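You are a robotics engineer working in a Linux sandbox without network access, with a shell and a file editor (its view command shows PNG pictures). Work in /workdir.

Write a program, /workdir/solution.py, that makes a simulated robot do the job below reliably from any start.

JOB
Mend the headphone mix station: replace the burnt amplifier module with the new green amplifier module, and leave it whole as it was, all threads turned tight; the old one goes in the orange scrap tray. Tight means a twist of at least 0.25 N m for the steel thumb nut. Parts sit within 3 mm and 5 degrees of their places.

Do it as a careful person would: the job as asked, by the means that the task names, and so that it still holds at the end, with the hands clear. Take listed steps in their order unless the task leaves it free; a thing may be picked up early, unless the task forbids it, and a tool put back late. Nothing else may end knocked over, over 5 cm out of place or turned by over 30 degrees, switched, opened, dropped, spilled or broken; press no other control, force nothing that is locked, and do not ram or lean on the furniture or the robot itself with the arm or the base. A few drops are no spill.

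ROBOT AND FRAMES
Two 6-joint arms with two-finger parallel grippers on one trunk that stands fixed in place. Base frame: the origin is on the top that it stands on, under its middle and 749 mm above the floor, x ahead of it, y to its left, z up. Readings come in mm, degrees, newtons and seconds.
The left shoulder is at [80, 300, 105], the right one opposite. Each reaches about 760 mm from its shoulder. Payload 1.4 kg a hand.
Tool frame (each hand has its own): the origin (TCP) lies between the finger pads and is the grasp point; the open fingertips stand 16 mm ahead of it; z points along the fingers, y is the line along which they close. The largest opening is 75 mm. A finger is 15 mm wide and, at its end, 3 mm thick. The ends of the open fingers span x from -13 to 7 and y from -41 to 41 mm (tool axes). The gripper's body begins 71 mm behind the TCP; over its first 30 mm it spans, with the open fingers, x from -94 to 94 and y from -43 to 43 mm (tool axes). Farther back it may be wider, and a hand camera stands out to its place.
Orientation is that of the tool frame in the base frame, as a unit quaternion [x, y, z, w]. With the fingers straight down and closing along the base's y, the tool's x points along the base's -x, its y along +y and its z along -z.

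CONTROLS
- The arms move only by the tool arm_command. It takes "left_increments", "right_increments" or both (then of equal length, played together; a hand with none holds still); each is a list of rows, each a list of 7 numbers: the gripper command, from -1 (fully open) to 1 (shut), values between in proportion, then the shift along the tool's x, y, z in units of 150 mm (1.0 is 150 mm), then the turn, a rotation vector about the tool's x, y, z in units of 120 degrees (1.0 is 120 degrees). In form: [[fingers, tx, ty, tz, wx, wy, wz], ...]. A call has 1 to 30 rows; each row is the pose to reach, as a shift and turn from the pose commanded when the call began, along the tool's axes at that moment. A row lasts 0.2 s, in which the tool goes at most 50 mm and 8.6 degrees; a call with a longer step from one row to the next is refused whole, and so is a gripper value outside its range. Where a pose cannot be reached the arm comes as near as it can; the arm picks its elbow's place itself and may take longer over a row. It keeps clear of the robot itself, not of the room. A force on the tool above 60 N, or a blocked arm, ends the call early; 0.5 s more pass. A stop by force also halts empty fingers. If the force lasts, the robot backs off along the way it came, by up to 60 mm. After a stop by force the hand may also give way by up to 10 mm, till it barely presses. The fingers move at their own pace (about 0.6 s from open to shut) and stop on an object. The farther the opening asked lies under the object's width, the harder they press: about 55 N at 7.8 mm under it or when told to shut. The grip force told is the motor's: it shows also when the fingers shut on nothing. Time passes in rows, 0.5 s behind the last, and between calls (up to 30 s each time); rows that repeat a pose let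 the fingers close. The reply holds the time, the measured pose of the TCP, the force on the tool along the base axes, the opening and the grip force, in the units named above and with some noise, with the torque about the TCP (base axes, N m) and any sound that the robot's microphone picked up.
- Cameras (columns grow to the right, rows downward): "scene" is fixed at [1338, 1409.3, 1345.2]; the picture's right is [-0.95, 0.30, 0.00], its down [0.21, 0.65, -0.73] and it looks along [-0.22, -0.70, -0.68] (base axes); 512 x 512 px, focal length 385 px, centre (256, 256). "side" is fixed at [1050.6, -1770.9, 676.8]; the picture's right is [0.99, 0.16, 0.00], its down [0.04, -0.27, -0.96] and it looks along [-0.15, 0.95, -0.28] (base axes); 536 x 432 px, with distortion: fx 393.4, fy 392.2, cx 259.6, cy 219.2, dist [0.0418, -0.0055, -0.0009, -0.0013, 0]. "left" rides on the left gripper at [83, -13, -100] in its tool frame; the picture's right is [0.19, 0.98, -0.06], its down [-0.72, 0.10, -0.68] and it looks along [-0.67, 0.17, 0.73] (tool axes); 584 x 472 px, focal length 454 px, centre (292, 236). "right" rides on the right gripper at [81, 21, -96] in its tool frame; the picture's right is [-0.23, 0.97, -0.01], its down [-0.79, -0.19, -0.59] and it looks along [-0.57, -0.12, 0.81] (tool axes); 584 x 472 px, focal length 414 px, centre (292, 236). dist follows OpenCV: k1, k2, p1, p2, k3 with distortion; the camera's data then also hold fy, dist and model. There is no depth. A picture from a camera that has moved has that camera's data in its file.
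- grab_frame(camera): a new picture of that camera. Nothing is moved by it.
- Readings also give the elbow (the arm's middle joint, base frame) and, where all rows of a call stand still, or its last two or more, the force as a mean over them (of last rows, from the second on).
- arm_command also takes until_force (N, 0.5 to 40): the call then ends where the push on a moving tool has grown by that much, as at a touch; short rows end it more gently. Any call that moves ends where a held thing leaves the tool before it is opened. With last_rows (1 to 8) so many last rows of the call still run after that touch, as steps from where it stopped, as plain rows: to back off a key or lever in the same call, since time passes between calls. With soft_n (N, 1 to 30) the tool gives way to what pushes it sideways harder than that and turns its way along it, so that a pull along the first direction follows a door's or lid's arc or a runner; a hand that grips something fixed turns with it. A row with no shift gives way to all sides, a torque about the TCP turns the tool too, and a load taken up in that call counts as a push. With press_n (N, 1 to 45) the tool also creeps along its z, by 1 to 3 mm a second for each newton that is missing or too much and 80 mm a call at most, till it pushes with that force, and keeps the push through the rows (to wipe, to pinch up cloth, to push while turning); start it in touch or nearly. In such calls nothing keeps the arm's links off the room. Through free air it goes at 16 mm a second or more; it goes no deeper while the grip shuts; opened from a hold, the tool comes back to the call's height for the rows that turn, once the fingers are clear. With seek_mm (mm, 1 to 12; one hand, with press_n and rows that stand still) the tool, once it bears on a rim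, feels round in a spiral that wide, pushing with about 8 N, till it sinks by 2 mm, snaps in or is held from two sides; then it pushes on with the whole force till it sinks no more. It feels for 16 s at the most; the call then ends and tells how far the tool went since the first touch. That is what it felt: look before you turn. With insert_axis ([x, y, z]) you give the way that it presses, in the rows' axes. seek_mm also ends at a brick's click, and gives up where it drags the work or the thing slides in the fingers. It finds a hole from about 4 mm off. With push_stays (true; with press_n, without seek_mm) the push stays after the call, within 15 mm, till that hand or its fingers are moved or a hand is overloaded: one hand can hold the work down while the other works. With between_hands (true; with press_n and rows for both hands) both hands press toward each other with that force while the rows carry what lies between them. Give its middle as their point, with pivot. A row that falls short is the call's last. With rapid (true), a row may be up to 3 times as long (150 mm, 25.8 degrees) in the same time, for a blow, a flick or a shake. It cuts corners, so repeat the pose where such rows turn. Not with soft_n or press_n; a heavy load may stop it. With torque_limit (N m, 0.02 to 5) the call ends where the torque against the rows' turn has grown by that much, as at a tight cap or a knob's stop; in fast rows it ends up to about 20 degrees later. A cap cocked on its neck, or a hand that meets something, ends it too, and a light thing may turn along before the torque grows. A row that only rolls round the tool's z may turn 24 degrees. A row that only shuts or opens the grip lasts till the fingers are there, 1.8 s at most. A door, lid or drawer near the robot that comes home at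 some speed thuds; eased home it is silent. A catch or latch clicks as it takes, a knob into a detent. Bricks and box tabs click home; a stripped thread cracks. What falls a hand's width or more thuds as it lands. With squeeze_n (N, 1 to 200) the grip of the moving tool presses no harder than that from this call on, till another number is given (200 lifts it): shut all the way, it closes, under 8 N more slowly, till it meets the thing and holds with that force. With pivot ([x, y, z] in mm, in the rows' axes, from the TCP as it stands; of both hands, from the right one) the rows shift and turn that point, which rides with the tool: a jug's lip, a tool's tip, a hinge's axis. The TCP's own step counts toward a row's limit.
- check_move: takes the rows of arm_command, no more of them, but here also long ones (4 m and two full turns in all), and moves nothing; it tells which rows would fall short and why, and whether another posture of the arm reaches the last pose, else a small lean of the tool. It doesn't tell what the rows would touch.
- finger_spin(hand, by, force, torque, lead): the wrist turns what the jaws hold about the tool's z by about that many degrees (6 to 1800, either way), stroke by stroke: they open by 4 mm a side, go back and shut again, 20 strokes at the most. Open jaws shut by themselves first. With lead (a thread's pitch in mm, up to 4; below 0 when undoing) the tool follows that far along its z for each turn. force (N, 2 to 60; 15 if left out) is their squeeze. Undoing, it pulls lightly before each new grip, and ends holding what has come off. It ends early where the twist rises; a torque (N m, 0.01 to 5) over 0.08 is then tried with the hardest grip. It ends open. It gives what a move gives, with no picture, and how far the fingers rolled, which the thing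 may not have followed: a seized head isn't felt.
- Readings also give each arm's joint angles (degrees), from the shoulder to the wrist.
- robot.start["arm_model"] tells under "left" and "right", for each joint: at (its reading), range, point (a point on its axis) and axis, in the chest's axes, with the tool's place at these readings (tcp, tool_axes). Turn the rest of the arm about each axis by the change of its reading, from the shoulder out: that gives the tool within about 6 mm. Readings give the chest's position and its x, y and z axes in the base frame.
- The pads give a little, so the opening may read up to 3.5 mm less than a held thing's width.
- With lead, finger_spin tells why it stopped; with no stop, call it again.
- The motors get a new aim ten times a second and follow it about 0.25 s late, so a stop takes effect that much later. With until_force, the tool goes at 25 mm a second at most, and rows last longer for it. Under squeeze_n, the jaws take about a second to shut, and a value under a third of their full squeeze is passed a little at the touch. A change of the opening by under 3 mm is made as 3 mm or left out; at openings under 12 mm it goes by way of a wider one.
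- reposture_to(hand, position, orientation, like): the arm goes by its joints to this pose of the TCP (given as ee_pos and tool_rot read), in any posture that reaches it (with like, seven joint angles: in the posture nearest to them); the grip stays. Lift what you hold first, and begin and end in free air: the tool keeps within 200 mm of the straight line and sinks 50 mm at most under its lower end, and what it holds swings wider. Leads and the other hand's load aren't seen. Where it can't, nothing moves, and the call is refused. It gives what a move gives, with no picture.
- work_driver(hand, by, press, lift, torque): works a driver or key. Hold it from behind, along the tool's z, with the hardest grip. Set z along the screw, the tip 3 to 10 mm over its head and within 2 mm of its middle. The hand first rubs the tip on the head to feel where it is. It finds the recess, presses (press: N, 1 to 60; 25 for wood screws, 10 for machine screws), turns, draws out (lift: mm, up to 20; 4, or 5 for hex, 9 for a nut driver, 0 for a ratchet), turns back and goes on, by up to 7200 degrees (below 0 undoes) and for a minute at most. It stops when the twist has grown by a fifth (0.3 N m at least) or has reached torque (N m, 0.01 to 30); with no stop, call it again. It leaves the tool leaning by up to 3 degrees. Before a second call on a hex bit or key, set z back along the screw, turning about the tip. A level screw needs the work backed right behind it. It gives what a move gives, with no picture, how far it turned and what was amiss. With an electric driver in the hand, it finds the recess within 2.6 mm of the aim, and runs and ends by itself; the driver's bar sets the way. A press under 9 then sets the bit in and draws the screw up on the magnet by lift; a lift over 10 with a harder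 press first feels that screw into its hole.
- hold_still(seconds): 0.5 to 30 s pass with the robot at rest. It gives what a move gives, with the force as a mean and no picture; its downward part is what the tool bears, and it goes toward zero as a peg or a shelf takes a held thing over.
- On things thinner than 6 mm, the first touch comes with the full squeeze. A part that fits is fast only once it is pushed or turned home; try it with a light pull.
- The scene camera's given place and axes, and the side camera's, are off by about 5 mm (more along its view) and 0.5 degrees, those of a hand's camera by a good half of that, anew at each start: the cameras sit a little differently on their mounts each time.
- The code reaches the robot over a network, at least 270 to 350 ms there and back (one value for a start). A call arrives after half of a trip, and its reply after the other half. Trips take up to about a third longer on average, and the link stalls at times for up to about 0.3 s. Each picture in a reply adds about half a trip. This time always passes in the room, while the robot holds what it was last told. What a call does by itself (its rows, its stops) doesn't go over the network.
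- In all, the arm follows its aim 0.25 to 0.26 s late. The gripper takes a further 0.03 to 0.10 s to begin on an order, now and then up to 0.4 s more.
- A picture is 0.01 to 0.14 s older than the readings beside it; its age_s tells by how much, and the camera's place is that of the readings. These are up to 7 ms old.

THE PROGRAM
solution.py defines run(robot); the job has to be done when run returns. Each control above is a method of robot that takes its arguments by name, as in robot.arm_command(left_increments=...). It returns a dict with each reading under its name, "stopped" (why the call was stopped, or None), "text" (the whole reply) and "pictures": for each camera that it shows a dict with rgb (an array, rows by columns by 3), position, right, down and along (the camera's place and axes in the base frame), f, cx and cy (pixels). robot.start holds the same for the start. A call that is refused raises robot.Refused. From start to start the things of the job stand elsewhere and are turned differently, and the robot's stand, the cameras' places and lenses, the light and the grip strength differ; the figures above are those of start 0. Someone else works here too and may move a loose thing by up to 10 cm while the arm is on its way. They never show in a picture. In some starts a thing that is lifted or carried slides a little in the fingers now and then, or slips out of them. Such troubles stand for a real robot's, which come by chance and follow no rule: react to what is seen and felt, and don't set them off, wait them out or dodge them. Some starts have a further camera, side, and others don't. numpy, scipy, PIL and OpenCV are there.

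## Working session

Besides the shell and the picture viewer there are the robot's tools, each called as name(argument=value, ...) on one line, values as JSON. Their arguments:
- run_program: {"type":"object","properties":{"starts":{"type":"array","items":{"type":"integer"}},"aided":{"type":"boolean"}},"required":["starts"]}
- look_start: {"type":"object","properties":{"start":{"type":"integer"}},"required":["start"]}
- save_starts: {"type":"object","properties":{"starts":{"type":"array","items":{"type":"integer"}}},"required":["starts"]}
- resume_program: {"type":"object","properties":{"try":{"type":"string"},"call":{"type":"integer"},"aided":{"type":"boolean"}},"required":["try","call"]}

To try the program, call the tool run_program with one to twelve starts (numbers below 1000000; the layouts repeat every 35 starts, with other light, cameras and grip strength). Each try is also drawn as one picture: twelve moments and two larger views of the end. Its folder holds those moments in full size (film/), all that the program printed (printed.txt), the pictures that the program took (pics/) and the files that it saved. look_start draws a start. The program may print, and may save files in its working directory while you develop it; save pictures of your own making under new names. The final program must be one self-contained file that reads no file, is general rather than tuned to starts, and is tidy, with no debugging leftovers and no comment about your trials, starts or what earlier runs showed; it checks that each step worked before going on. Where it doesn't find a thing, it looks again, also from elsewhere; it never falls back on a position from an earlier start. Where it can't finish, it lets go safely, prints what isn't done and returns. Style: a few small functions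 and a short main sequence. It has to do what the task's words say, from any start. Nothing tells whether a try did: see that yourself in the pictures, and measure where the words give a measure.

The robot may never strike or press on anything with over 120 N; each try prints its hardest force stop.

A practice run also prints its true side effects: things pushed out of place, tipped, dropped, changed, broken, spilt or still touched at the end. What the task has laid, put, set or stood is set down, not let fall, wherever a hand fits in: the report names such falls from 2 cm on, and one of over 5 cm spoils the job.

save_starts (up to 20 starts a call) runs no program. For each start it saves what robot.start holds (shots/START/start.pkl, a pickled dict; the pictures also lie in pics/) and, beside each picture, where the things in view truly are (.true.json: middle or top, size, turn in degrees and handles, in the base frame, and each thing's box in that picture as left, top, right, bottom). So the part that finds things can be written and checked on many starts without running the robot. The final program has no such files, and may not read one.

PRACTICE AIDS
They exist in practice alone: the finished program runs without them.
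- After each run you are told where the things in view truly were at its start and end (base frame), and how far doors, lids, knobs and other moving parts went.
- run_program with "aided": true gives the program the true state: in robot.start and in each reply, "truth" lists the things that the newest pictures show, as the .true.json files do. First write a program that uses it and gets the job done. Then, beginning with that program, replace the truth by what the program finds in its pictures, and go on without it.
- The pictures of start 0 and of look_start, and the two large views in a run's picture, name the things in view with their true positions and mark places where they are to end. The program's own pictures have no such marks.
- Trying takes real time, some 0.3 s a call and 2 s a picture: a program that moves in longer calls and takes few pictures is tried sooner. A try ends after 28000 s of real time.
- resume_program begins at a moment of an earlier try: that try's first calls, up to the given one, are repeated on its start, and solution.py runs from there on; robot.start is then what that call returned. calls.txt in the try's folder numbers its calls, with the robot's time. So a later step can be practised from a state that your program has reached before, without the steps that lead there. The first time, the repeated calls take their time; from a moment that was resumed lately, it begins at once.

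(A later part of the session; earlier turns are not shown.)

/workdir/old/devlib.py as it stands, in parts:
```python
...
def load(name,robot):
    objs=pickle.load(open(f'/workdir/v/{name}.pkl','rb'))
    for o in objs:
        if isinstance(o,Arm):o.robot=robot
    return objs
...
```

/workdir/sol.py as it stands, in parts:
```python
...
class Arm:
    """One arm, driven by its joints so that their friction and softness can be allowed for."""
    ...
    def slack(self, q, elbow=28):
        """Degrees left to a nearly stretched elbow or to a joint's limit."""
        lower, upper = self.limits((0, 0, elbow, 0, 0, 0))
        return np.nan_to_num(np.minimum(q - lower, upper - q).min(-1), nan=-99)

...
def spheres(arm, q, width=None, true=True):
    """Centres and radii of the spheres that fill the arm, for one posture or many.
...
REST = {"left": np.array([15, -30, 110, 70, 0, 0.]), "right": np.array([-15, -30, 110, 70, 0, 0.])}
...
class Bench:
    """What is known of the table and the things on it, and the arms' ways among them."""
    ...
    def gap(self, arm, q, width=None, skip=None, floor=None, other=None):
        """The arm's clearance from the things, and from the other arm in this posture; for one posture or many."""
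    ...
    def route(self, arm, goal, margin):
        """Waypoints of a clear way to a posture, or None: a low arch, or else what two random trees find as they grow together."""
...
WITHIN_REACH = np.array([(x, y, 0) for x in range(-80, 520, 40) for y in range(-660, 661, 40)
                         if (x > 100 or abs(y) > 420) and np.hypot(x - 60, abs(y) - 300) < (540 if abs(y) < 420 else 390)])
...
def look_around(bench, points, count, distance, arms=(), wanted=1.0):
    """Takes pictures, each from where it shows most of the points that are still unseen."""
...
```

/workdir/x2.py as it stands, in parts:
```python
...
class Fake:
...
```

```bash
cd /workdir && cat src/e_arm.py; head -30 runs/068_start381/calls.txt | cut -c1-200; ls runs/068_start381 runs/068_start381/film; ls runs/068_start381/pics | grep -v json | grep -E "scene|side" | head -40
```

```text
# ------------------------------------------------------------------ the arms


class Trouble(Exception):
    """A step did not work."""


class OutOfReach(Trouble):
    """The robot would not take a pose."""


def above(T, height):
    """A pose of the tool, moved upward within the plane of the fingers."""
    up = (0, 0, 1) - T[:3, 1] * T[2, 1]
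    return shift(*height * up / norm(up)) @ T


class Arm:
    """One arm, driven by its joints so that their friction and softness can be allowed for."""

    def __init__(self, robot, side, calibration):
        self.robot, self.side, self.calibration = robot, side, calibration
        self.other = self.q = self.table_hue = None
        self.part = self.grasp = None  # what it holds, and the tool's pose in that part's frame
        self.note(robot.start)
        self.command, self.opening, self.stuck = self.q, 75.0, False
        self.adrift = False  # whether the robot's own command is known only roughly, as after a stop
        self.given_mount = inv(forward(side, self.q)) @ camera_pose(robot.start["pictures"][side])
        self.mount = self.given_mount
        # Each joint trails its command by an offset plus a friction band in the direction of travel.
        self.lag = np.c_[np.zeros(6), [.2, .65, .45, .55, .45, .3]]
        self.lag_spread = np.tile(np.diag([.5, .2]) ** 2, (6, 1, 1))

    def note(self, reply):
        """Takes in the readings; the tool's position refines the rounded joint angles."""
        self.angles, mirror = list(reply[self.side + "_joint angles"]), -np.sign(SHOULDER[self.side][1])
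        q = (np.delete(self.angles, 2) - (0, 0, 0, 0, 90, 0)) * (mirror, 1, 1, 1, mirror, mirror)
        off = reply[self.side + "_ee_pos"] - forward(self.side, q)[:3, 3]
        self.note_posture(q + np.degrees(off @ np.linalg.pinv(1000 * jacobian(self.side, q))))
        self.width, self.force = reply[self.side + "_width"], np.array(reply[self.side + "_contact_force"])

    def note_posture(self, q):
        if self.q is not None and np.abs(q - self.q).max() > .1:
            self.calibration.moved(self.side, q - self.q)
        self.q = q

    @property
    def tool(self):
        return self.calibration.tool(self.side, self.q)

    @property
    def holds(self):
        return self.part is not None and self.width > max(self.part.width - 7, self.opening + 2)

    def joints(self, T):
        return self.calibration.joints(self.side, T)

    def limits(self, margin):
        """The joints' lower and upper limits, which bind both their read and their true angles."""
        error = 1.4 * self.calibration.offsets(self.side)
        return LOWER - error.clip(max=0) + margin, UPPER - error.clip(min=0) - margin

    def slack(self, q, elbow=28):
        """Degrees left to a nearly stretched elbow or to a joint's limit."""
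        lower, upper = self.limits((0, 0, elbow, 0, 0, 0))
        return np.nan_to_num(np.minimum(q - lower, upper - q).min(-1), nan=-99)

    def call(self, rows, command, opening, checked=False, **options):
        """Sends rows that end at this posture and opening; checked ones only if the robot would reach them all."""
        rows = {self.side + "_increments": rows}
        try:
            if checked and "fall short" in self.robot.check_move(**rows)["text"]:
                raise OutOfReach(f"the {self.side} arm would not reach")
            reply = self.robot.arm_command(**rows, **options)
        except self.robot.Refused as refusal:
            raise Trouble(f"a move of the {self.side} arm was refused: {refusal}") from refusal
        self.command, self.opening, short, before = command, opening, "out of reach" in reply["text"], self.other.q
        self.note(reply)
        self.other.note(reply)
        if reply["stopped"] or short:  # the robot has set the command to the reading of that moment
            self.command, self.adrift = self.q, True
        if reply["stopped"]:
            self.other.command, self.other.adrift = before, True
        elif short:
            raise OutOfReach(f"the {self.side} arm cannot reach")
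        return reply

    def anchor(self):
        """Tells the robot to stay where it is, by an absolute pose, so that its command is known again."""
        command = np.clip(self.q + self.sag(self.q), LOWER, UPPER)
        T = forward(self.side, command)
        with contextlib.suppress(self.robot.Refused):
            reply = self.robot.reposture_to(hand=self.side, position=T[:3, 3].tolist(), like=self.angles,
                                            orientation=Rotation.from_matrix(T[:3, :3]).as_quat().tolist())
            self.note(reply)
            self.command, self.adrift = command, bool(reply["stopped"])

    def send(self, postures, openings=None, **options):
        """Commands these postures in turn, with more rows wherever a step is too long for one."""
        path, widths = [self.command], [self.opening]
        longest = np.array([45, 8.2]) * (3 if "rapid" in options else 1)
        for q, opening in zip(postures, itertools.repeat(self.opening) if openings is None else openings):
            step = log6(inv(forward(self.side, path[-1])) @ forward(self.side, q))
            rows = int((norm(step.reshape(2, 3)) / longest).max()) + 1
            path += list(np.linspace(path[-1], q, rows + 1)[1:])
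            widths += [opening] * rows
        poses, reply = forward(self.side, np.array(path)), None
        for part in np.array_split(np.arange(1, len(path)), (len(path) + 28) // 30):
            steps = np.array([log6(inv(poses[part[0] - 1]) @ poses[k]) for k in part])
            for before, step in itertools.pairwise(steps):
                if norm(step[3:] - before[3:]) > 180:
                    step[3:] *= 1 - 360 / norm(step[3:])
            rows = np.c_[1 - np.array(widths)[part] / 37.5, steps[:, :3] / 150, steps[:, 3:] / 120].tolist()
            if (reply := self.call(rows, path[part[-1]], widths[part[-1]], **options))["stopped"]:
                break
        return reply

    def bend(self, newtons, q, point=None, recoil_upright=False):
        """How far the joints give while a point of the tool, or the held part, pushes down (or pulls up).

        With recoil_upright the force leans a little, so that a sudden release sends the tool straight up.
        """
        J = jacobian(self.side, q, inv(self.grasp)[:3, 3] if point is None else point)
        force = (np.linalg.inv(np.swapaxes(J, -1, -2) / STIFFNESS @ J) if recoil_upright else np.eye(3))[..., 2:]
        return np.degrees(-newtons * (J @ force)[..., 0] / force[..., 2, :] / STIFFNESS)

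    def sag(self, q):
        """How far the command has to lie off a posture in which the arm rests with what it holds."""
        return self.lag[:, 0] + (self.bend(-self.part.weight, q) if self.part else 0)

    def aims(self, path, lead=0):
        """The commands under which the joints follow a path, from its second posture on."""
        way = np.sign(np.diff(path, axis=0)) * (np.ptp(path, axis=0) > .04)
        return path[1:] + self.sag(path[1:]) + np.maximum(.9 * self.lag[:, 1], lead * way) * way

    def follow(self, waypoints, pace=35, free=True, lead=0):
        """Moves through joint waypoints at about pace mm a row, slowing at sharp corners and at the end."""
        points = np.array([self.q, *waypoints])
        steps = np.array([log6(inv(a) @ b) * (1, 1, 1, 5, 5, 5) for a, b in itertools.pairwise(forward(self.side, points))])
        distance = np.cumsum(np.r_[0, np.maximum(norm(steps.reshape(-1, 2, 3)).max(1), 1e-6)])
        legs = np.diff(points, axis=0) / (norm(np.diff(points, axis=0))[:, None] + 1e-9)
        stops = np.r_[0, distance[1:-1][(legs[1:] * legs[:-1]).sum(1) < .85], distance[-1]]
        marks = [0]
        for a, b in itertools.pairwise(stops):
            t = np.linspace(0, 1, int(1.3 * (b - a) / pace) + 3)[1:]
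            marks += list(a + (t + t * t * (3 - 2 * t)) / 2 * (b - a))
        path = np.array([np.interp(marks, distance, c) for c in points.T]).T
        reply = self.send(self.aims(path, lead), checked=distance[-1] > 20)
        if reply["stopped"]:
            raise Trouble(f"the {self.side} arm was stopped: {reply['stopped']}")
        self.stuck = np.abs(self.q - points[0]) < .13
        if free and not self.adrift:
            self.learn_lag(np.diff(points, axis=0), self.q - points[0])

    def learn_lag(self, legs, moved):
        """Learns from how far each joint has stopped behind its command."""
        behind = np.abs(self.command - self.q - self.sag(self.q)).max()
        self.adrift = behind > 2.4
        if behind > 4:
            raise Trouble(f"the {self.side} arm is held up")
        self.lag_spread[:, 0, 0] += 2e-4 * np.abs(legs).sum(0).max() + 1e-3
        self.lag_spread[:, 1, 1] += 2e-4
        way = np.sign(np.where(self.stuck | (len(legs) > 1), legs[-1] * (np.abs(legs[-1]) > .04), moved))
        for k in np.flatnonzero(way):
            h, P = np.array([1, way[k]]), self.lag_spread[k]
            surprise = (self.command - self.q - self.sag(self.q))[k] - way[k] * self.lag[k, 1]
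            if not self.stuck[k] or surprise * way[k] > 0:
                gain = P @ h / (h @ P @ h + .14 ** 2)
                self.lag[k] += gain * surprise
                self.lag_spread[k] = P - np.outer(gain, h @ P)
        self.lag = self.lag.clip((-1.8, .05), (1.8, 2))

    def straight(self, T, pace=12, free=True):
        """Moves the tool along a straight line."""
        start = self.tool
        step = log6(inv(start) @ T)
        shares = np.linspace(0, 1, int(max(norm(step[:3]) / 25, norm(step[3:]) / 8)) + 2)[1:]
        waypoints = self.joints(np.array([start @ exp6(share * step) for share in shares]))
        if self.slack(waypoints, elbow=17).min() < -1.5:
            raise OutOfReach(f"the {self.side} arm cannot reach")
        self.follow(waypoints, pace, free)

    def arches(self, goal):
        """Ways to a posture that go up, across and down; the lowest first, and straight across before curved."""
        tools = self.calibration.tool(self.side, np.linspace(self.q, goal, 5))
        x, y, z = tools[:, :3, 3].T
        for top, straight in itertools.product(max(z[0], z[-1]) + np.arange(2, 75, 9), (1, 0, -.7)):
            moves = shift(*(straight * (np.linspace(c[0], c[-1], 5) - c) for c in (x, y)), top - z)
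            yield [self.q, *self.joints(moves @ tools).clip(*self.limits(1.5)), goal]

    def miss(self, T):
        """How far the tool is from a pose; height and angles count less than level distance."""
        off = (self.tool - T)[:3, 3]
        return max(norm(off[:2]), .5 * abs(off[2]), .7 * norm(log6(inv(self.tool) @ T)[3:]))

    def nudge(self, off, tolerance):
        """Turns the joints that are off by more than matters, if any; one that has stuck is led further than before."""
        if not np.isfinite(off).all():
            raise OutOfReach(f"the {self.side} arm cannot reach")
        off = off * (np.abs(off) * np.maximum(np.radians(1000 * norm(jacobian(self.side, self.q))), 1) > tolerance)
        if off.any():
            self.follow([self.q + off], lead=self.stuck * (self.command - self.q - self.sag(self.q)))
        return off.any()

    def settle(self, T, tolerance):
        for _ in range(5):
            if self.miss(T) > tolerance:
                self.nudge(self.joints(T) - self.q, .35 * tolerance)

    def dip(self, depth):
        """The turn of the shoulder alone that lowers the tool this far."""
        return np.eye(6)[1] * np.degrees(-depth / 1000 / jacobian(self.side, self.q)[1, 2])

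    def trim(self, T, tolerance):
        """Corrects the wrist, if need be, so that a dip brings the held part to a pose."""
        held = self.tool @ inv(self.grasp)
        J = jacobian(self.side, self.q, inv(self.grasp)[:3, 3])[[1, 3, 4]]
        _, pitch, swing = np.degrees(np.linalg.solve(1000 * J.T, (T - held)[:3, 3]))
        return self.nudge(np.array([0, 0, 0, pitch, swing, yaw_of(inv(self.tool) @ T @ self.grasp)]), tolerance)

    def grip(self, *openings):
        """Moves the fingers to these openings in turn."""
        self.call([[1 - opening / 37.5] + [0] * 6 for opening in openings], self.command, openings[-1])

    def relax(self):
        """Takes the force out of the arm, where it is."""
        self.send([self.q + self.lag[:, 0]])

    def rise(self, height, free=True):
        """Lifts the tool by this much, or by as much as is in reach."""
        for share in (1, .7, .4):
            with contextlib.suppress(OutOfReach):
                return self.straight(shift(z=share * height) @ self.tool, free=free)

    def push(self, newtons, q, *load, **options):
        """Eases into the push that bend describes, with the arm at the posture q."""
        bend = self.bend(newtons, q, *load, **options)
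        goal = q + self.lag[:, 0] + bend + np.clip(bend, -self.lag[:, 1], self.lag[:, 1])
        rows = int(np.abs((goal - self.command) * STIFFNESS).max() / 130) + 1
        return self.send(np.linspace(self.command, goal, rows + 1)[1:])

    def view(self, picture):
        view = View(picture, self.tool @ self.mount)
        for hull in finger_hulls(self.width):
            view.cover(apply(self.tool, hull))
        return view

    def look(self):
        picture = self.robot.grab_frame(camera=self.side)["pictures"][self.side]
        read = camera_pose(picture) @ inv(self.given_mount)
        if norm((read - forward(self.side, self.q))[:3, 3]) > 1:
            self.note_posture(inverse(self.side, read))
        return self.view(picture)

    def find_camera(self, views):
        """Finds the camera's true place on the hand from the outlines of the fingers; tells whether they show well."""
        model, sigma = finger_edges(self.width), [8, 8, 8, .05, .05, .05]
        views = [View(view.picture, self.given_mount) for view in views]
        guesses = shift(*np.outer(self.given_mount[:3, 2], range(-24, 25, 4)))
        rough = best_of(view.fit(model, view.slide(model, T, 45)[1], sigma, prior=SAME) for view in views for T in guesses)
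        fine = sorted((view.fit(model, rough.T, sigma, (4, 3, 3), SAME) for view in views), key=lambda match: match.worth)
        self.mount = shift(*-np.median([match.T[:3, 3] for match in fine[-3:]], 0)) @ self.given_mount
        return fine[-1].share > .72


# Spheres (x, y, z, radius) that fill a finger, the hand and the links down to the shoulder.
FINGER = np.array([(x, y, z, r) for z, y, r, xs in (
    (12.5, 1, 3.3, (-4, 3.5)), (4, 2, 3.5, (-10, -3, 3.5)), (-5, 3, 4, (-16, -6, 3)), (-15, 4, 5, (-23, -10, 2)),
    (-28, 7, 8, (-31, -16, 0)), (-46, 11, 12, (-48, -27, -5)), (-60, 13, 14, (-76, -50, -28, -6))) for x in xs])
HAND = np.array([(x, y, -84, 17) for x in (-78, -45, -10) for y in (-28, 0, 28)]
                + [(-44, 0, z, 31) for z in (-112, -140, -166)] + [(x, 0, -105, 17) for x in (-5, 22, 48)])
LINK_SPHERES = {3: np.array([(-67, 0, 84, 35), (-67, 0, 54, 35), (0, 0, 26, 45)]),
                2: np.array([(-53, 0, 245, 50), (-56, 0, 180, 38), (-56, 0, 125, 40), (-35, 0, 65, 58), (0, 0, 5, 60)]),
                1: np.array([(0, 0, 205, 46), (0, 0, 150, 46), (0, 0, 90, 46), (0, 0, 35, 48), (0, 0, -20, 56)])}


def spheres(arm, q, width=None, true=True):
    """Centres and radii of the spheres that fill the arm, for one posture or many.

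    With a width the hand is empty and that far open; else it is as now, with what it holds.
    They lie where the arm truly is, or else where the robot's own collision guard takes it to be.
    """
    laden, width = width is None, arm.width if width is None else width
    F = frames(arm.side, q + true * arm.calibration.offsets(arm.side), arm.calibration.mounting(arm.side) if true else SAME)
    groups = [(F[6], (FINGER + (0, width / 2, 0, 0)) * (1, s, 1, 1)) for s in (-1, 1)]
    groups += [(F[6], np.vstack([HAND, [*(arm.mount[:3, 3] + (-3, 0, -8)), 26]]))]
    for low, high in arm.part.solids[:1] if arm.part and laden else ():
        points = grid(*[np.linspace(a, b, int((b - a) / 32) + 2) for a, b in zip(low, high)]).T
        groups.append((F[6], np.c_[apply(inv(arm.grasp), points), np.full(len(points), 2)]))
    groups += [(F[k], balls) for k, balls in LINK_SPHERES.items()]
    centres = [balls[:, :3] @ np.swapaxes(T[..., :3, :3], -1, -2) + T[..., None, :3, 3] for T, balls in groups]
    return np.concatenate(centres, -2), np.concatenate([balls[:, 3] for _, balls in groups])


def sparse(centres, radii):
    """Enough of an arm's spheres to keep it off the other arm."""
    some = np.r_[0:2 * len(FINGER):3, 2 * len(FINGER):len(radii)]
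    return centres[..., some, :], radii[some]


def gap_to_boxes(centres, radii, boxes):
    """Least distance from the spheres to boxes (pose of the middle, half sizes)."""
    gap = np.full(centres.shape[:-2], 999.)
    for T, half in boxes:
        outside = np.abs(apply(inv(T), centres)) - half
        gap = np.minimum(gap, (norm(np.maximum(outside, 0)) + np.minimum(outside.max(-1), 0) - radii).min(-1))
    return gap


def gap_to_spheres(centres, radii, others, other_radii):
    square = (centres ** 2).sum(-1)[..., None] + (others ** 2).sum(-1)[..., None, :] - 2 * centres @ np.swapaxes(others, -1, -2)
    return (np.sqrt(np.maximum(square, 0)) - radii[:, None] - other_radii).min((-1, -2))


def gap_to_itself(centres, radii):
    """Least distance of the hand from its own upper arm."""
    return gap_to_spheres(centres[..., :-13, :], radii[:-13], centres[..., -5:, :], radii[-5:])


1 0.2 s grab_frame
2 0.7 s grab_frame
3 1.4 s check_move
4 4.0 s arm_command
5 4.3 s check_move
6 8.3 s arm_command
7 8.6 s grab_frame
8 10.4 s check_move
9 13.7 s arm_command
10 14.0 s grab_frame
11 14.8 s check_move
12 19.0 s arm_command
13 19.3 s check_move
14 23.3 s arm_command
15 23.6 s grab_frame
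16 24.3 s check_move
17 27.9 s arm_command
18 28.2 s grab_frame
19 28.9 s check_move
20 32.4 s arm_command
21 32.7 s grab_frame
22 33.4 s check_move
23 40.0 s arm_command
24 40.4 s check_move
25 46.6 s arm_command
26 47.0 s grab_frame
27 47.7 s check_move
28 51.7 s arm_command
29 52.0 s grab_frame
30 52.7 s check_move
runs/068_start381:
calls.txt
film
film.png
pics
printed.txt
solution.py

runs/068_start381/film:
00_0s.png
01_52s.png
02_100s.png
03_166s.png
04_295s.png
05_451s.png
06_728s.png
07_902s.png
08_1110s.png
09_1371s.png
10_1695s.png
11_2033s.png
000_scene.png
000_side.png
```

```bash
cd /workdir && cat > x.py <<'E'
from x2 import *
for n in (381,15,25,49):
    b=Bench(Fake(n))
    print(n,[a.q.round().tolist() for a in b.arms])
    for a in b.arms:
        print(' gap',a.side,b.gap(a,a.q,other=a.other.q).round(1),'slack',a.slack(a.q).round(1))
        w=b.route(a,REST[a.side],25)
        print('  to rest',None if w is None else np.round(w).tolist())
# replay the first planned moves of 381
b=Bench(Fake(381))
def follow(s,w,*a,**k):
    print(s.side,s.q.round().tolist(),'->',np.round(w).tolist())
    path=np.vstack([np.linspace(p,q,20) for p,q in itertools.pairwise([s.q,*w])])
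    c,r=spheres(s,path,40)
    back=(c[...,0]+(c[...,2]-226)*np.tan(np.radians(35))+197)*np.cos(np.radians(35))-r
    k=np.unravel_index(back.argmin(),back.shape);print('    nearest to leaflet plane',back.min().round(),'start',back[0].min().round(),c[k].round(),path[k[0]].round())
    s.q=np.array(w[-1]);s.command=s.q
sol.Arm.follow=follow
sol.Arm.look=lambda s:None
for k,_ in enumerate(look_around(b,WITHIN_REACH,12,480)):pass
for f in glob.glob('shots/381/pics/*scene*true.json'):
    for t in json.load(open(f))['things']:
        if 'leaf' in t['name']:print(t)
E
timeout 100 python x.py; python - <<'E'
import cv2,glob,numpy as np
fs=sorted(glob.glob('/workdir/runs/068_start381/film/*.png'))
im=[cv2.imread(f) for f in fs];print(im[0].shape)
im=[cv2.resize(i,None,fx=400/i.shape[1],fy=400/i.shape[1],interpolation=cv2.INTER_AREA) for i in im]
cv2.imwrite('/workdir/v/f381.png',np.vstack([np.hstack(im[k:k+4]) for k in (0,4,8)]))
E
sed -n 1,216p src/c_parts.py | grep -n -A32 -E "^class (Part|Nut)"; tail -32 runs/068_start372/calls.txt | tr '\n' ';'; cat devlib.py tracer.py ed.py
```

```text
381 [[-3.0, -52.0, 150.0, 25.0, 5.0, -2.0], [4.0, -47.0, 150.0, 26.0, -3.0, 4.0]]
 gap left -39.6 slack -2.8
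  to rest [[-3.0, -52.0, 150.0, 25.0, 5.0, -2.0], [15.0, -30.0, 110.0, 70.0, 0.0, 0.0]]
 gap right -14.5 slack -3.1
  to rest [[4.0, -47.0, 150.0, 26.0, -3.0, 4.0], [-15.0, -30.0, 110.0, 70.0, 0.0, 0.0]]
15 [[-3.0, -50.0, 150.0, 26.0, 5.0, -3.0], [4.0, -56.0, 150.0, 27.0, -3.0, 4.0]]
 gap left -28.2 slack -3.0
  to rest [[-3.0, -50.0, 150.0, 26.0, 5.0, -3.0], [15.0, -30.0, 110.0, 70.0, 0.0, 0.0]]
 gap right -53.5 slack -2.9
  to rest [[4.0, -56.0, 150.0, 27.0, -3.0, 4.0], [-15.0, -30.0, 110.0, 70.0, 0.0, 0.0]]
25 [[-4.0, -52.0, 150.0, 26.0, 3.0, -4.0], [3.0, -53.0, 150.0, 26.0, -5.0, 3.0]]
 gap left -38.7 slack -2.9
  to rest [[-4.0, -52.0, 150.0, 26.0, 3.0, -4.0], [15.0, -30.0, 110.0, 70.0, 0.0, 0.0]]
 gap right -44.5 slack -3.0
  to rest [[3.0, -53.0, 150.0, 26.0, -5.0, 3.0], [-15.0, -30.0, 110.0, 70.0, 0.0, 0.0]]
49 [[-4.0, -48.0, 150.0, 25.0, 5.0, -2.0], [4.0, -51.0, 150.0, 26.0, -3.0, 4.0]]
 gap left -19.5 slack -2.6
  to rest [[-4.0, -48.0, 150.0, 25.0, 5.0, -2.0], [15.0, -30.0, 110.0, 70.0, 0.0, 0.0]]
 gap right -35.5 slack -3.2
  to rest [[4.0, -51.0, 150.0, 26.0, -3.0, 4.0], [-15.0, -30.0, 110.0, 70.0, 0.0, 0.0]]
right [4.0, -47.0, 150.0, 26.0, -3.0, 4.0] -> [[4.0, -47.0, 150.0, 26.0, -3.0, 4.0], [-15.0, -30.0, 110.0, 70.0, 0.0, 0.0]]
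    nearest to leaflet plane 48.0 start 48.0 [-107. -313.  285.] [  4. -47. 150.  26.  -3.   4.]
left [-3.0, -52.0, 150.0, 25.0, 5.0, -2.0] -> [[-3.0, -52.0, 150.0, 25.0, 5.0, -2.0], [-51.0, -8.0, 93.0, 79.0, 19.0, -66.0]]
    nearest to leaflet plane 23.0 start 23.0 [-124.  310.  266.] [ -3. -52. 150.  25.   5.  -2.]
left [-51.0, -8.0, 93.0, 79.0, 19.0, -66.0] -> [[-51.0, -8.0, 93.0, 79.0, 19.0, -66.0], [-72.0, 18.0, 60.0, 62.0, 12.0, -97.0]]
    nearest to leaflet plane 78.0 start 86.0 [ 64. 287.  86.] [-72.  18.  60.  62.  12. -97.]
left [-72.0, 18.0, 60.0, 62.0, 12.0, -97.0] -> [[-72.0, 18.0, 60.0, 62.0, 12.0, -97.0], [85.0, -7.0, 106.0, 81.0, 43.0, -106.0]]
    nearest to leaflet plane 75.0 start 78.0 [ 62. 322.  85.] [  85.   -7.  106.   81.   43. -106.]
left [85.0, -7.0, 106.0, 81.0, 43.0, -106.0] -> [[85.0, -7.0, 106.0, 81.0, 43.0, -106.0], [30.0, -36.0, 111.0, 81.0, 42.0, -107.0]]
    nearest to leaflet plane 75.0 start 75.0 [ 62. 322.  85.] [  85.   -7.  106.   81.   43. -106.]
left [30.0, -36.0, 111.0, 81.0, 42.0, -107.0] -> [[30.0, -36.0, 111.0, 81.0, 42.0, -107.0], [56.0, -29.0, 109.0, 75.0, 5.0, -97.0]]
    nearest to leaflet plane 89.0 start 98.0 [ 77. 325.  88.] [ 56. -29. 109.  75.   5. -97.]
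left [56.0, -29.0, 109.0, 75.0, 5.0, -97.0] -> [[56.0, -29.0, 109.0, 75.0, 5.0, -97.0], [15.0, -30.0, 110.0, 70.0, 0.0, 0.0]]
    nearest to leaflet plane 89.0 start 89.0 [ 77. 325.  88.] [ 56. -29. 109.  75.   5. -97.]
right [-15.0, -30.0, 110.0, 70.0, 0.0, 0.0] -> [[-15.0, -30.0, 110.0, 70.0, 0.0, 0.0], [-51.0, -35.0, 118.0, 69.0, -3.0, 97.0]]
    nearest to leaflet plane 92.0 start 99.0 [  80. -324.   89.] [-51. -35. 118.  69.  -3.  97.]
right [-51.0, -35.0, 118.0, 69.0, -3.0, 97.0] -> [[-51.0, -35.0, 118.0, 69.0, -3.0, 97.0], [-37.0, -25.0, 114.0, 75.0, -53.0, 63.0]]
    nearest to leaflet plane 92.0 start 92.0 [  80. -324.   89.] [-51. -35. 118.  69.  -3.  97.]
right [-37.0, -25.0, 114.0, 75.0, -53.0, 63.0] -> [[-37.0, -25.0, 114.0, 75.0, -53.0, 63.0], [-102.0, -38.0, 117.0, 73.0, -17.0, 94.0]]
    nearest to leaflet plane 71.0 start 93.0 [  53. -332.   89.] [-102.  -38.  117.   73.  -17.   94.]
right [-102.0, -38.0, 117.0, 73.0, -17.0, 94.0] -> [[-102.0, -38.0, 117.0, 73.0, -17.0, 94.0], [44.0, 7.0, 80.0, 62.0, -45.0, 101.0]]
    nearest to leaflet plane 71.0 start 71.0 [  53. -332.   89.] [-102.  -38.  117.   73.  -17.   94.]
right [44.0, 7.0, 80.0, 62.0, -45.0, 101.0] -> [[44.0, 7.0, 80.0, 62.0, -45.0, 101.0], [-15.0, -30.0, 110.0, 70.0, 0.0, 0.0]]
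    nearest to leaflet plane 84.0 start 84.0 [  73. -288.   85.] [ 44.   7.  80.  62. -45. 101.]
left [15.0, -30.0, 110.0, 70.0, 0.0, 0.0] -> [[15.0, -30.0, 110.0, 70.0, 0.0, 0.0], [78.0, -20.0, 112.0, 80.0, -26.0, 57.0]]
    nearest to leaflet plane 79.0 start 99.0 [ 66. 326.  86.] [ 78. -20. 112.  80. -26.  57.]
left [78.0, -20.0, 112.0, 80.0, -26.0, 57.0] -> [[78.0, -20.0, 112.0, 80.0, -26.0, 57.0], [-35.0, 17.0, 75.0, 70.0, 49.0, -78.0]]
    nearest to leaflet plane 79.0 start 79.0 [ 66. 326.  86.] [ 78. -20. 112.  80. -26.  57.]
left [-35.0, 17.0, 75.0, 70.0, 49.0, -78.0] -> [[-35.0, 17.0, 75.0, 70.0, 49.0, -78.0], [15.0, -30.0, 110.0, 70.0, 0.0, 0.0]]
    nearest to leaflet plane 84.0 start 84.0 [ 72. 292.  86.] [-35.  17.  75.  70.  49. -78.]
right [-15.0, -30.0, 110.0, 70.0, 0.0, 0.0] -> [[-15.0, -30.0, 110.0, 70.0, 0.0, 0.0], [-79.0, -13.0, 104.0, 78.0, 23.0, -68.0]]
    nearest to leaflet plane 78.0 start 99.0 [  65. -324.   86.] [-79. -13. 104.  78.  23. -68.]
(400, 640, 3)
37:class Part:
38-    """A thing with an edge model, whose frame lies in the middle of its underside.
39-
40-    solids: its boxes.  patch: middle and radius of a patch of its colour.  lies: the tilts at which it can rest.
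41-    spins: turns that change only its markings.  pinch, width, yaws, pitches: where and how it is grasped.
42-    rises: how much higher on it the fingers grasp at a pitch, so that a leaning hand stays clear of the table.
43-    entry: how high over its seat it first touches.  slant: how far from a resting tilt it may be seen.
44-    lean: how far the hand may lean while it mounts the part.  hover: how far the hand rises to be clear.
45-    play: how far off its seat it may be and still go in.
46-    """
47-
48-    lies, spins, slant, weight, lean, hover, play = [SAME], [0], 1, 0, 36, 38, .8
49-    yaws, pitches = range(0, 360, 15), (0, *np.outer((12, 25, 42, 46, 60, 75, 90, 110, 135, 150), (-1, 1)).flat)
50-    rises = {0: 0, 45: 4.5, 135: -1.5, 150: -3}
51-
52-    def __init__(self, name, colour, home=SAME, seated=True):
53-        self.name, self.colour, self.home, self.seated = name, colour, home, seated
54-        self.T, self.astray = None, not seated  # where it lies loose, and whether that needs a fresh look
55-        self.rise, self.clicked = 0, False  # how high over its seat it is mounted, and whether it was heard to snap in
56-
57-    @property
58-    def opening(self):
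59-        return self.width + 15
60-
61-    @property
62-    def corners(self):
63-        return np.vstack([grid(*zip(*solid)).T for solid in self.solids])
64-
65-    def marks(self, eye):
66-        """The edges that tell best how the part is turned."""
67-        return self.edges(eye)
68-
69-    def grasp(self, yaw, pitch):
--
107:class Nut(Part):
108-    solids, patch = [((-12, -12, 0), (12, 12, 15))], ((0, 0, 10), 13)
109-    lies = [SAME, turn(0, 48), turn(0, 90), turn(0, 180)]
110-    pinch, width, entry, lean, hover = (0, 0, 9.5), 24.5, 6, 18, 24
111-    PROFILE = [(7.4, 0), (7.4, 5), (11.95, 5), (12.8, 5.9), (12.8, 13.9), (11.95, 14.9)]
112-
113-    def edges(self, eye):
114-        edges = [turned(eye, self.PROFILE), circle((0, 0, 14.9 * (eye[2] > 7)), 3.2, contrast(BLACK, GREY), 10),
115-                 facing(circle((0, 0, 14.9), 11.95, n=32) if eye[2] > 7 else circle((0, 0, 0), 7.4), eye)]
116-        return unhidden(np.vstack(edges), eye, [(0, 0, 12.3, 5.5, 14.4), (0, 0, 7.2, .3, 6)])
117-
118-
119-class Module(Part):
120-    solids, patch = [((-15, -15, 6), (15, 15, 24)), ((-10, -3, 0), (10, 3, 6))], ((0, 0, 15), 17)
121-    lies = [SAME, turn(0, 21), turn(0, 40), turn(0, 90), turn(0, 180)]
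122-    spins = yaws = (0, 90, 180, 270)
123-    pinch, width, entry, slant, play = (0, 0, 16.5), 30, 5, 10, .45
124-    LETTERS = [(-9.7, 2.2, -7.6, 8.3), (-4.9, 2.2, -7, 8.3), (-2.65, 2.2, -2.65, 8.3), (2.7, 2.2, 2.7, 8.3),
125-               (5.4, 2.2, 5.4, 8.3), (-1.7, 7.7, -.3, 2.9), (1.7, 7.7, .3, 2.9), (6, 8.1, 9, 8.1),
126-               (-8, -8.4, -4.7, -8.4), (-.9, -8.7, -.9, -3.5), (3.3, -3.5, 5, -8.3), (7.3, -3.5, 5.6, -8.3)]
127-
128-    def __init__(self, name, colour, burnt):
129-        super().__init__(name, colour, shift(0, 24, -30), seated=burnt)
130-        if burnt:
131-            self.lean, self.spins = 170, [0]
132-        ink = contrast((210, 210, 170), colour)
133-        self.letters = np.vstack([stripe((x0, y0, 24), (x1, y1, 24), 1.22, ink, 2)
134-                                  for x0, y0, x1, y1 in self.LETTERS[:2 if burnt else None]])
135-
136-    def edges(self, eye):
137-        edges = [self.letters] * int(eye[2] > 24 + .15 * norm(eye)) + [rectangle((0, 0, 0), 20, 6, step=1.5)] * int(eye[2] < 0)
138-        for T in turn(2, self.yaws):
139-            x, y, z = apply(T.T, eye)
879 1572.5 s arm_command;880 1572.8 s check_move;881 1577.2 s arm_command;882 1577.6 s grab_frame;883 1579.7 s arm_command;884 1580.7 s arm_command;885 1582.2 s check_move;886 1586.8 s arm_command;887 1587.1 s check_move;888 1591.5 s arm_command;889 1591.9 s check_move;890 1597.1 s arm_command;891 1597.4 s grab_frame;892 1599.4 s arm_command;893 1600.4 s arm_command;894 1601.8 s check_move;895 1607.0 s arm_command;896 1607.4 s check_move;897 1612.7 s arm_command;898 1613.0 s grab_frame;899 1615.1 s arm_command;900 1616.1 s arm_command;901 1617.5 s check_move;902 1619.7 s arm_command;903 1620.0 s grab_frame;904 1622.0 s arm_command;905 1623.1 s arm_command;906 1624.5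 s check_move;907 1626.5 s arm_command;908 1626.8 s grab_frame;909 1627.4 s check_move;910 1632.6 s arm_command;import sys;sys.path.insert(0,'/workdir')
import sol
from sol import *
import pickle,os,time,functools
from dev import loadrec
np.set_printoptions(suppress=True,precision=2,linewidth=220)
LOG=None
def log(*a):
    global LOG
    if LOG is None: LOG=open('log.txt','w')
    print(*a,file=LOG,flush=True)
class Rec:
    def __init__(s,robot,count=0):
        s.count=count;s._r=robot;s.start=robot.start;s.Refused=robot.Refused;s.t=0
    def __getattr__(s,n):
        f=getattr(s._r,n)
        def g(**k):
            r=f(**k);s.count+=1;s.t=r.get('t',s.t)
            odd=[l for l in r['text'].split('\n') if not l.startswith(('left_','right_','chest','t:','stops so','stopped in','every row is')) and 'joints allow' not in l] if n!='grab_frame' else []
            if n!='grab_frame' and r['stopped']:odd.append(r['stopped'])
            if odd:log('   !',s.count,[l[:260] for l in odd])
            return r
        return g
class NoRobot: count=0
def bsave(fn,b):
    r=b.arms[0].robot
    for a in b.arms:a.robot=None
    b.count=r.count;pickle.dump(b,open(fn,'wb'))
    for a in b.arms:a.robot=r
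def bload(fn,robot=None):
    b=pickle.load(open(fn,'rb'));robot=Rec(robot,b.count) if robot else NoRobot()
    for a in b.arms:a.robot=robot
    return b
def P(T): return '(%.1f %.1f %.1f y%.1f t%.1f)'%(*T[:3,3],yaw_of(T),tilt_of(T)) if T is not None else '-'
def getviews(fn):
    out=[]
    for tag,side,pic,cam,tool,w in pickle.load(open(fn,'rb')):
        v=View(pic,cam);v.tag,v.side,v.tool,v.width=tag,side,tool,w
        for h in finger_hulls(w):v.cover(apply(tool,h))
        out.append(v)
    return out
def getview(run,n):
    "a view that a traced run took at call n"
    d=pickle.load(open(f'{run}/view_{n:04d}.pkl','rb'));d['pic']['rgb']=cv2.imdecode(d['pic']['rgb'],1)
    v=View(d['pic'],d['cam']);v.__dict__.update(d)
    for h in finger_hulls(v.width):v.cover(apply(v.tool,h))
    return v
def rect(v,T,z,xr,yr,s=4,gridstep=10):
    X,Y=np.meshgrid(np.arange(xr[0],xr[1],1/s),np.arange(yr[1],yr[0],-1/s))
    uv=v.project(apply(T,np.stack([X,Y,0*X+z],-1)));im=cv2.remap(v.rgb[...,::-1].copy(),*uv.astype(np.float32).transpose(2,0,1),cv2.INTER_CUBIC)
    if gridstep:
        for x in range(-200,200,gridstep):
            for y in range(-200,200,gridstep):
                cv2.circle(im,(int((x-xr[0])*s),int((yr[1]-y)*s)),2 if x%50==0 and y%50==0 else 1,(0,0,255) if x and y else (255,255,0),-1)
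    return im
def draw(v,model,T,s=2,im=None,col=(255,0,255)):
    if im is None: im=cv2.resize(v.rgb[...,::-1],None,fx=s,fy=s,interpolation=cv2.INTER_CUBIC)
    e,uv,n=v.outline(model,inv(v.camera)@T)
    for p in uv[v.shows(uv)]:cv2.circle(im,tuple(int(x) for x in ((p+.5)*s-.5)*16),16,col,-1,cv2.LINE_AA,4)
    return im
def tri(obs):
    A=np.zeros((3,3));B=np.zeros(3);R=[]
    for v,T,uv in obs:
        C=inv(T)@v.camera;d=C[:3,:3]@np.r_[(np.array(uv)-v.centre)/v.f,1];d/=norm(d);P=np.eye(3)-np.outer(d,d);A+=P;B+=P@C[:3,3];R.append((P,C[:3,3]))
    x=np.linalg.solve(A,B);return x,np.round([norm(P@(x-c)) for P,c in R],1)
def bundle(views,Ts,make,p0,psig,sig=(2,2,2,.5,.5,.5),reaches=(8,5,4,3,3,3)):
    "joint fit of the dimensions p and one pose per view"
    p=np.array(p0,float);n=len(p);T0=list(Ts);Ts=list(Ts);N=n+6*len(views)
    for reach in reaches:
        A=np.zeros((N,N));g=np.zeros(N);A[:n,:n]=np.diag(1/np.square(psig));g[:n]=(np.array(p0)-p)/np.square(psig);sh=[]
        for i,(v,T) in enumerate(zip(views,Ts)):
            C=inv(v.camera)@T;e,uv,nr=v.outline(make(p),C);s=v.shows(uv);e,uv,nr=e[s],uv[s],nr[s]
            off,st=v.edge_offsets(uv,nr,e[:,9:],reach);J=np.zeros((len(e),N))
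            for k in range(n):
                e2=make(p+.01*np.eye(n)[k])(inv(C)[:3,3]);d=norm(e[:,None,:6]-e2[:,:6]);j=d.argmin(1)
                J[:,k]=((v.pixel(apply(C,e2[j,:3]))-uv)*nr).sum(1)/.01*(d.min(1)<.1)
            for k in range(6):J[:,n+6*i+k]=((v.pixel(apply(C@exp6(.01*np.eye(6)[k]),e[:,:3]))-uv)*nr).sum(1)/.01
            w=np.clip((st-.03)/.12,0,1)*np.clip(1-(off/(reach*(1 if reach>3 else .6)))**2,0,1)**2
            A+=J.T@(J*w[:,None]);g+=J.T@(w*off);k=np.arange(6)+n+6*i;A[k,k]+=1/np.square(sig);g[k]-=log6(inv(T0[i])@T)/np.square(sig)
            sh.append(((abs(off)<1)&(st>.05)).mean())
        d=np.linalg.solve(A,g);p+=d[:n];Ts=[T@exp6(d[n+6*i:n+6*i+6]) for i,T in enumerate(Ts)]
    print('p',p,'\nsd',np.sqrt(np.diag(np.linalg.inv(A)))[:n],'\nshare',np.round(sh,2));return p,Ts
"wraps the program's functions with logging and checkpoints (development only)"
from devlib import *
B=[None];depth=[0]
def fmt(x):
    if isinstance(x,Part):return x.name
    if isinstance(x,Arm):return x.side
    if isinstance(x,dict):return ''
    if isinstance(x,Match):return 'M%.2f/%d %s'%(x.share,x.count,P(x.T))
    if isinstance(x,np.ndarray):return P(x) if x.shape==(4,4) else str(x) if x.size<7 else ''
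    if isinstance(x,(tuple,list)):return ' '.join(map(fmt,x[:6]))
    if isinstance(x,(float,np.floating)):return '%.2f'%x
    return '' if isinstance(x,(Bench,View)) or x is None else str(x)[:30]
def wrapf(owner,name,enter=False,after=None):
    f=getattr(owner,name,None)
    if f is None:return
    def g(*a,**k):
        r=B[0].arms[0].robot;t0=time.process_time()
        if enter:log(' '*depth[0]+f'{r.count} t{r.t:.0f} > {name}',fmt(a))
        depth[0]+=1
        try:out=f(*a,**k)
        except Trouble as e:log(' '*depth[0]+f'{r.count} x {name}: {e}');raise
        finally:depth[0]-=1
        dt=time.process_time()-t0
        if not enter or out is not None or after:log(' '*depth[0]+f'{r.count} {name}',fmt(a),'=',fmt(out),after(*a) if after else '',f'cpu{dt:.0f}' if dt>2 else '')
        return out
    setattr(owner,name,g)
def held(arm):
    b=B[0]
    return f'F{arm.force} w{arm.width} '+(f'seat{log6(inv(b.station@arm.part.home)@arm.tool@inv(arm.grasp))}' if arm.part else P(inv(b.station)@arm.tool@DOWN))
def install(b):
    B[0]=b;look=Arm.look
    def lk(a):
        v=look(a);pic=dict(f=v.f,cx=v.picture['cx'],cy=v.picture['cy'],rgb=cv2.imencode('.jpg',v.rgb,[cv2.IMWRITE_JPEG_QUALITY,95,cv2.IMWRITE_JPEG_SAMPLING_FACTOR,cv2.IMWRITE_JPEG_SAMPLING_FACTOR_444])[1])
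        pickle.dump(dict(pic=pic,cam=v.camera,tool=a.tool,q=a.q,side=a.side,width=a.width,S=b.station,grasp=a.grasp,held=a.part and a.part.name,parts={p.name:(p.seated,b.where(p)) for p in b.parts}),open(f'view_{a.robot.count:04d}.pkl','wb'));return v
    Arm.look=lk;up=Calibration.update
    def upd(c,side,q,m):
        d=log6(inv(c.station)@m.T);S=c.station;up(c,side,q,m);log(' '*depth[0]+f'{b.arms[0].robot.count} sight {side} {m.share:.2f}/{m.count} {d} moved {log6(inv(S)@c.station)[[0,1,5]]}')
    Calibration.update=upd
    for n in('survey','search','find','find_station','pick_up','set_down','pull_off','unscrew','lift_plate','push_home','screw_on','lay_plate','recover','park','loosen','tighten','start_thread','take','enter','fetch','scrap','let_go'):wrapf(sol,n,True)
    wrapf(Bench,'back_away',True);wrapf(Arm,'anchor',after=lambda a:f'{a.adrift} {a.command-a.q}')
    for n in('track','detect_near','confirm','plan_hold','learn_from_miss','plan_pick','plan_spot','plan_turning','seat_error','sits_right','plan_lift'):wrapf(sol,n)
    wrapf(sol,'locate',after=lambda b,v,p:P(p.T));wrapf(Arm,'push',after=lambda a,*_:held(a))
    wrapf(sol,'check_hand',after=lambda a,*_:f'{log6(a.grasp@DOWN)} w{a.width}');wrapf(sol,'touch_down',after=lambda b,a,*_:held(a));wrapf(Arm,'trim',after=lambda a,T,*_:f'{log6(inv(T)@a.tool@inv(a.grasp))}');wrapf(sol,'post_watcher',True);wrapf(sol,'stroke',after=lambda b,a,*_:held(a)+f' j6 {a.command[5]-a.q[5]:.2f}')
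    send=Arm.send;JL=open('joints.txt','w')
    def sd(a,postures,*r,**k):
        q0,c0=a.q,a.command;goal=sys._getframe(1).f_locals.get('points');name=sys._getframe(2).f_code.co_name+'/'+sys._getframe(1).f_code.co_name
        try:return send(a,postures,*r,**k)
        finally:print(a.robot.count,a.side,name,len(postures),*np.r_[q0,c0,a.q if goal is None else goal[-1],a.command,a.q,a.lag.T.ravel(),a.force].round(3),file=JL,flush=True)
    Arm.send=sd
"small editing helpers"
def sub(f,old,new,n=1):
    f='/workdir/src/'+[x for x in __import__('os').listdir('/workdir/src') if x.startswith(f)][0]
    s=open(f).read();assert old in s,old[:60];assert n!=1 or s.count(old)==1,('many',old[:60]);open(f,'w').write(s.replace(old,new))
def between(f,a,b,new):
    f='/workdir/src/'+[x for x in __import__('os').listdir('/workdir/src') if x.startswith(f)][0]
    s=open(f).read();i=s.index(a);j=s.index(b,i+1) if b else len(s);open(f,'w').write(s[:i]+new+s[j:])
```

View /workdir/v/f381.png

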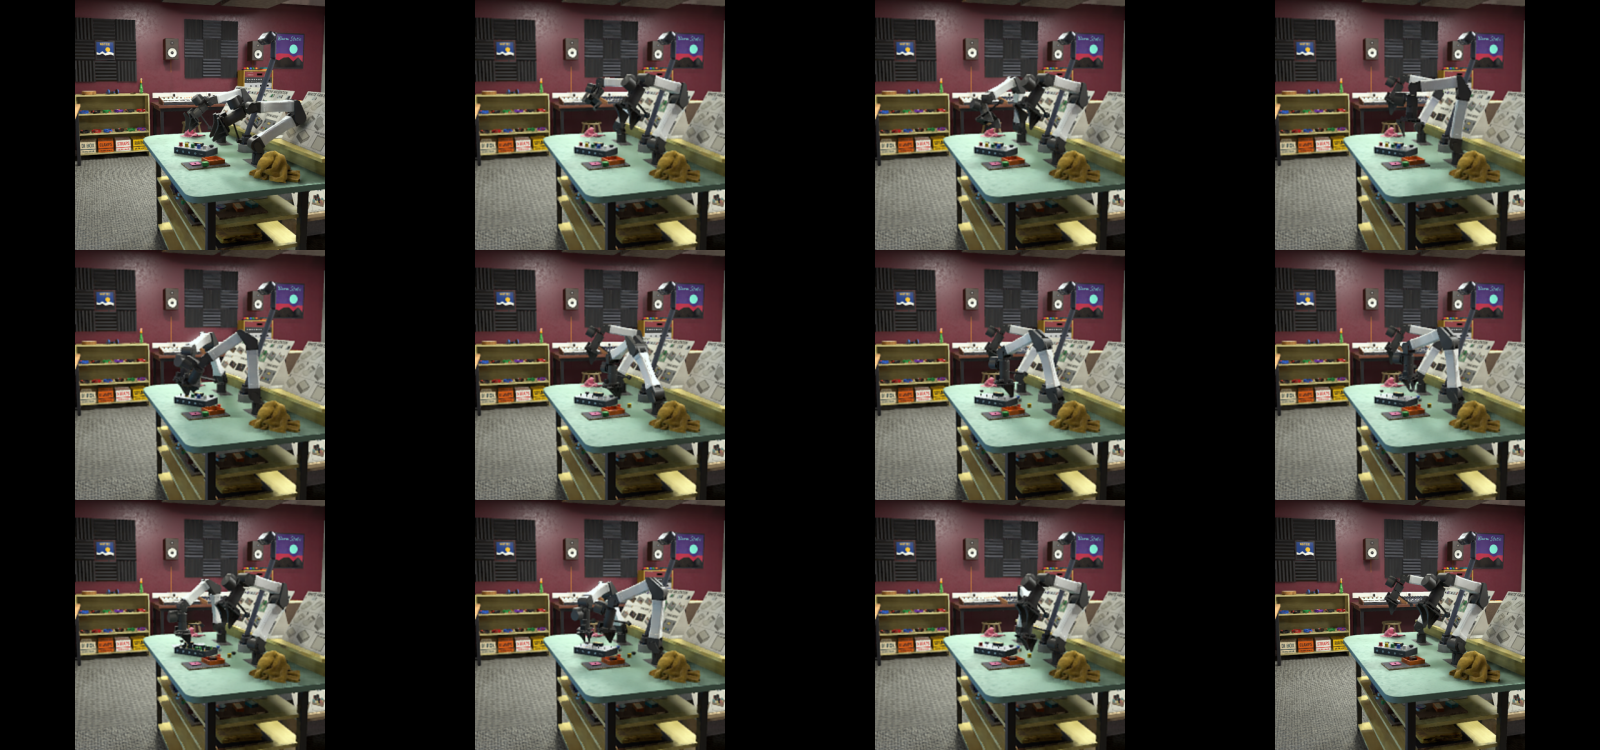

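```bash
cd /workdir && python - <<'E'
import cv2,glob,numpy as np,json
fs=sorted(glob.glob('/workdir/runs/068_start381/film/*.png'))
im=[cv2.resize(cv2.imread(fs[k])[90:260,340:520],None,fx=2.4,fy=2.4,interpolation=cv2.INTER_CUBIC) for k in range(12)]
cv2.imwrite('/workdir/v/f381b.png',np.vstack([np.hstack(im[k:k+4]) for k in (0,4,8)]))
for f in glob.glob('shots/381/pics/*true.json'):
    for t in json.load(open(f))['things']:
        if 'leaf' in t['name']:print(f,t)
E
cat runs/068_start381/printed.txt | cut -c1-600 | head; ls shots | tr '\n' ' '; sed -n 69,80p src/c_parts.py; sed -n '770,880p' runs/068_start372/calls.txt | sed 's/arm_command/A/;s/check_move/C/;s/grab_frame/G/;s/ s / /' | tr '\n' ';'; ls runs/068_start372/pics | grep png | sort -n | tail -25 | tr '\n' ' '
```

```text
The station is mended.
0 1 10 107 11 117 12 123 128 13 141 15 152 16 17 176 18 187 19 2 20 21 211 22 23 24 246 25 26 27 28 281 29 3 30 307 308 31 310 311 312 314 32 33 334 34 35 36 372 381 4 49 5 6 7 72 74 75 77 8 82 88 9 93 95 97     def grasp(self, yaw, pitch):
        """The tool's pose in the part's frame; takes arrays as well."""
        rise = np.interp(np.abs(pitch), *zip(*self.rises.items()))
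        return shift(*self.pinch) @ level(0, 0, rise, yaw) @ turn(1, pitch) @ shift(*PAD) @ DOWN

    def grasps(self):
        return self.grasp(*grid(self.yaws, self.pitches))


class Knob(Part):
    solids, patch = [((-10.5, -10.5, 0), (10.5, 10.5, 22))], ((0, 0, 11), 12)
    lies, spins = [SAME, turn(0, 93), turn(0, 180)], range(0, 360, 15)
770 1349.0 A;771 1349.3 G;772 1350.8 A;773 1351.1 G;774 1354.0 A;775 1359.7 A;776 1360.9 A;777 1361.9 A;778 1365.5 A;779 1365.8 G;780 1367.3 A;781 1368.5 A;782 1373.7 A;783 1377.1 A;784 1377.4 G;785 1383.5 A;786 1387.2 A;787 1387.5 G;788 1394.5 A;789 1398.1 A;790 1398.4 G;791 1399.8 A;792 1406.4 A;793 1410.1 A;794 1410.4 G;795 1411.8 A;796 1418.0 A;797 1421.6 A;798 1422.0 G;799 1423.4 A;800 1428.4 A;801 1432.1 A;802 1432.4 G;803 1433.8 A;804 1439.8 A;805 1443.4 A;806 1443.8 G;807 1445.2 A;808 1450.0 A;809 1453.6 A;810 1453.9 G;811 1459.9 A;812 1460.9 A;813 1462.3 A;814 1462.7 C;815 1464.3 A;816 1473.3 A;817 1474.0 C;818 1478.4 A;819 1478.8 G;820 1480.4 A;821 1481.8 A;822 1482.1 G;823 1484.3 A;824 1484.6 G;825 1486.2 A;826 1486.5 C;827 1491.3 A;828 1491.6 G;829 1493.0 A;830 1493.3 C;831 1495.1 A;832 1497.0 A;833 1504.4 A;834 1505.5 A;835 1505.8 C;836 1507.5 A;837 1508.6 A;838 1510.0 A;839 1510.3 C;840 1511.9 A;841 1512.2 G;842 1513.8 A;843 1514.9 reposture_to;844 1515.2 C;845 1520.1 A;846 1521.1 reposture_to;847 1521.7 C;848 1525.1 A;849 1525.5 G;850 1526.0 C;851 1527.8 A;852 1529.4 A;853 1529.7 G;854 1531.1 A;855 1532.3 A;856 1533.5 A;857 1534.7 A;858 1535.9 A;859 1538.2 A;860 1538.5 G;861 1539.0 C;862 1540.6 A;863 1540.9 G;864 1542.9 A;865 1543.9 A;866 1545.5 C;867 1549.5 A;868 1549.9 G;869 1552.0 A;870 1553.0 A;871 1554.4 C;872 1558.7 A;873 1559.0 G;874 1561.1 A;875 1562.1 A;876 1563.6 C;877 1567.4 A;878 1567.8 C;879 1572.5 A;880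 1572.8 C;837_right.png 842_right.png 845_right.png 848_right.png 852_right.png 857_right.png 861_right.png 865_right.png 869_right.png 878_right.png 881_right.png 883_right.png 887_left.png 901_right.png 909_right.png 913_right.png 920_right.png 923_right.png 928_right.png 933_right.png 943_left.png 952_right.png 959_left.png 964_left.png 969_left.png 
```

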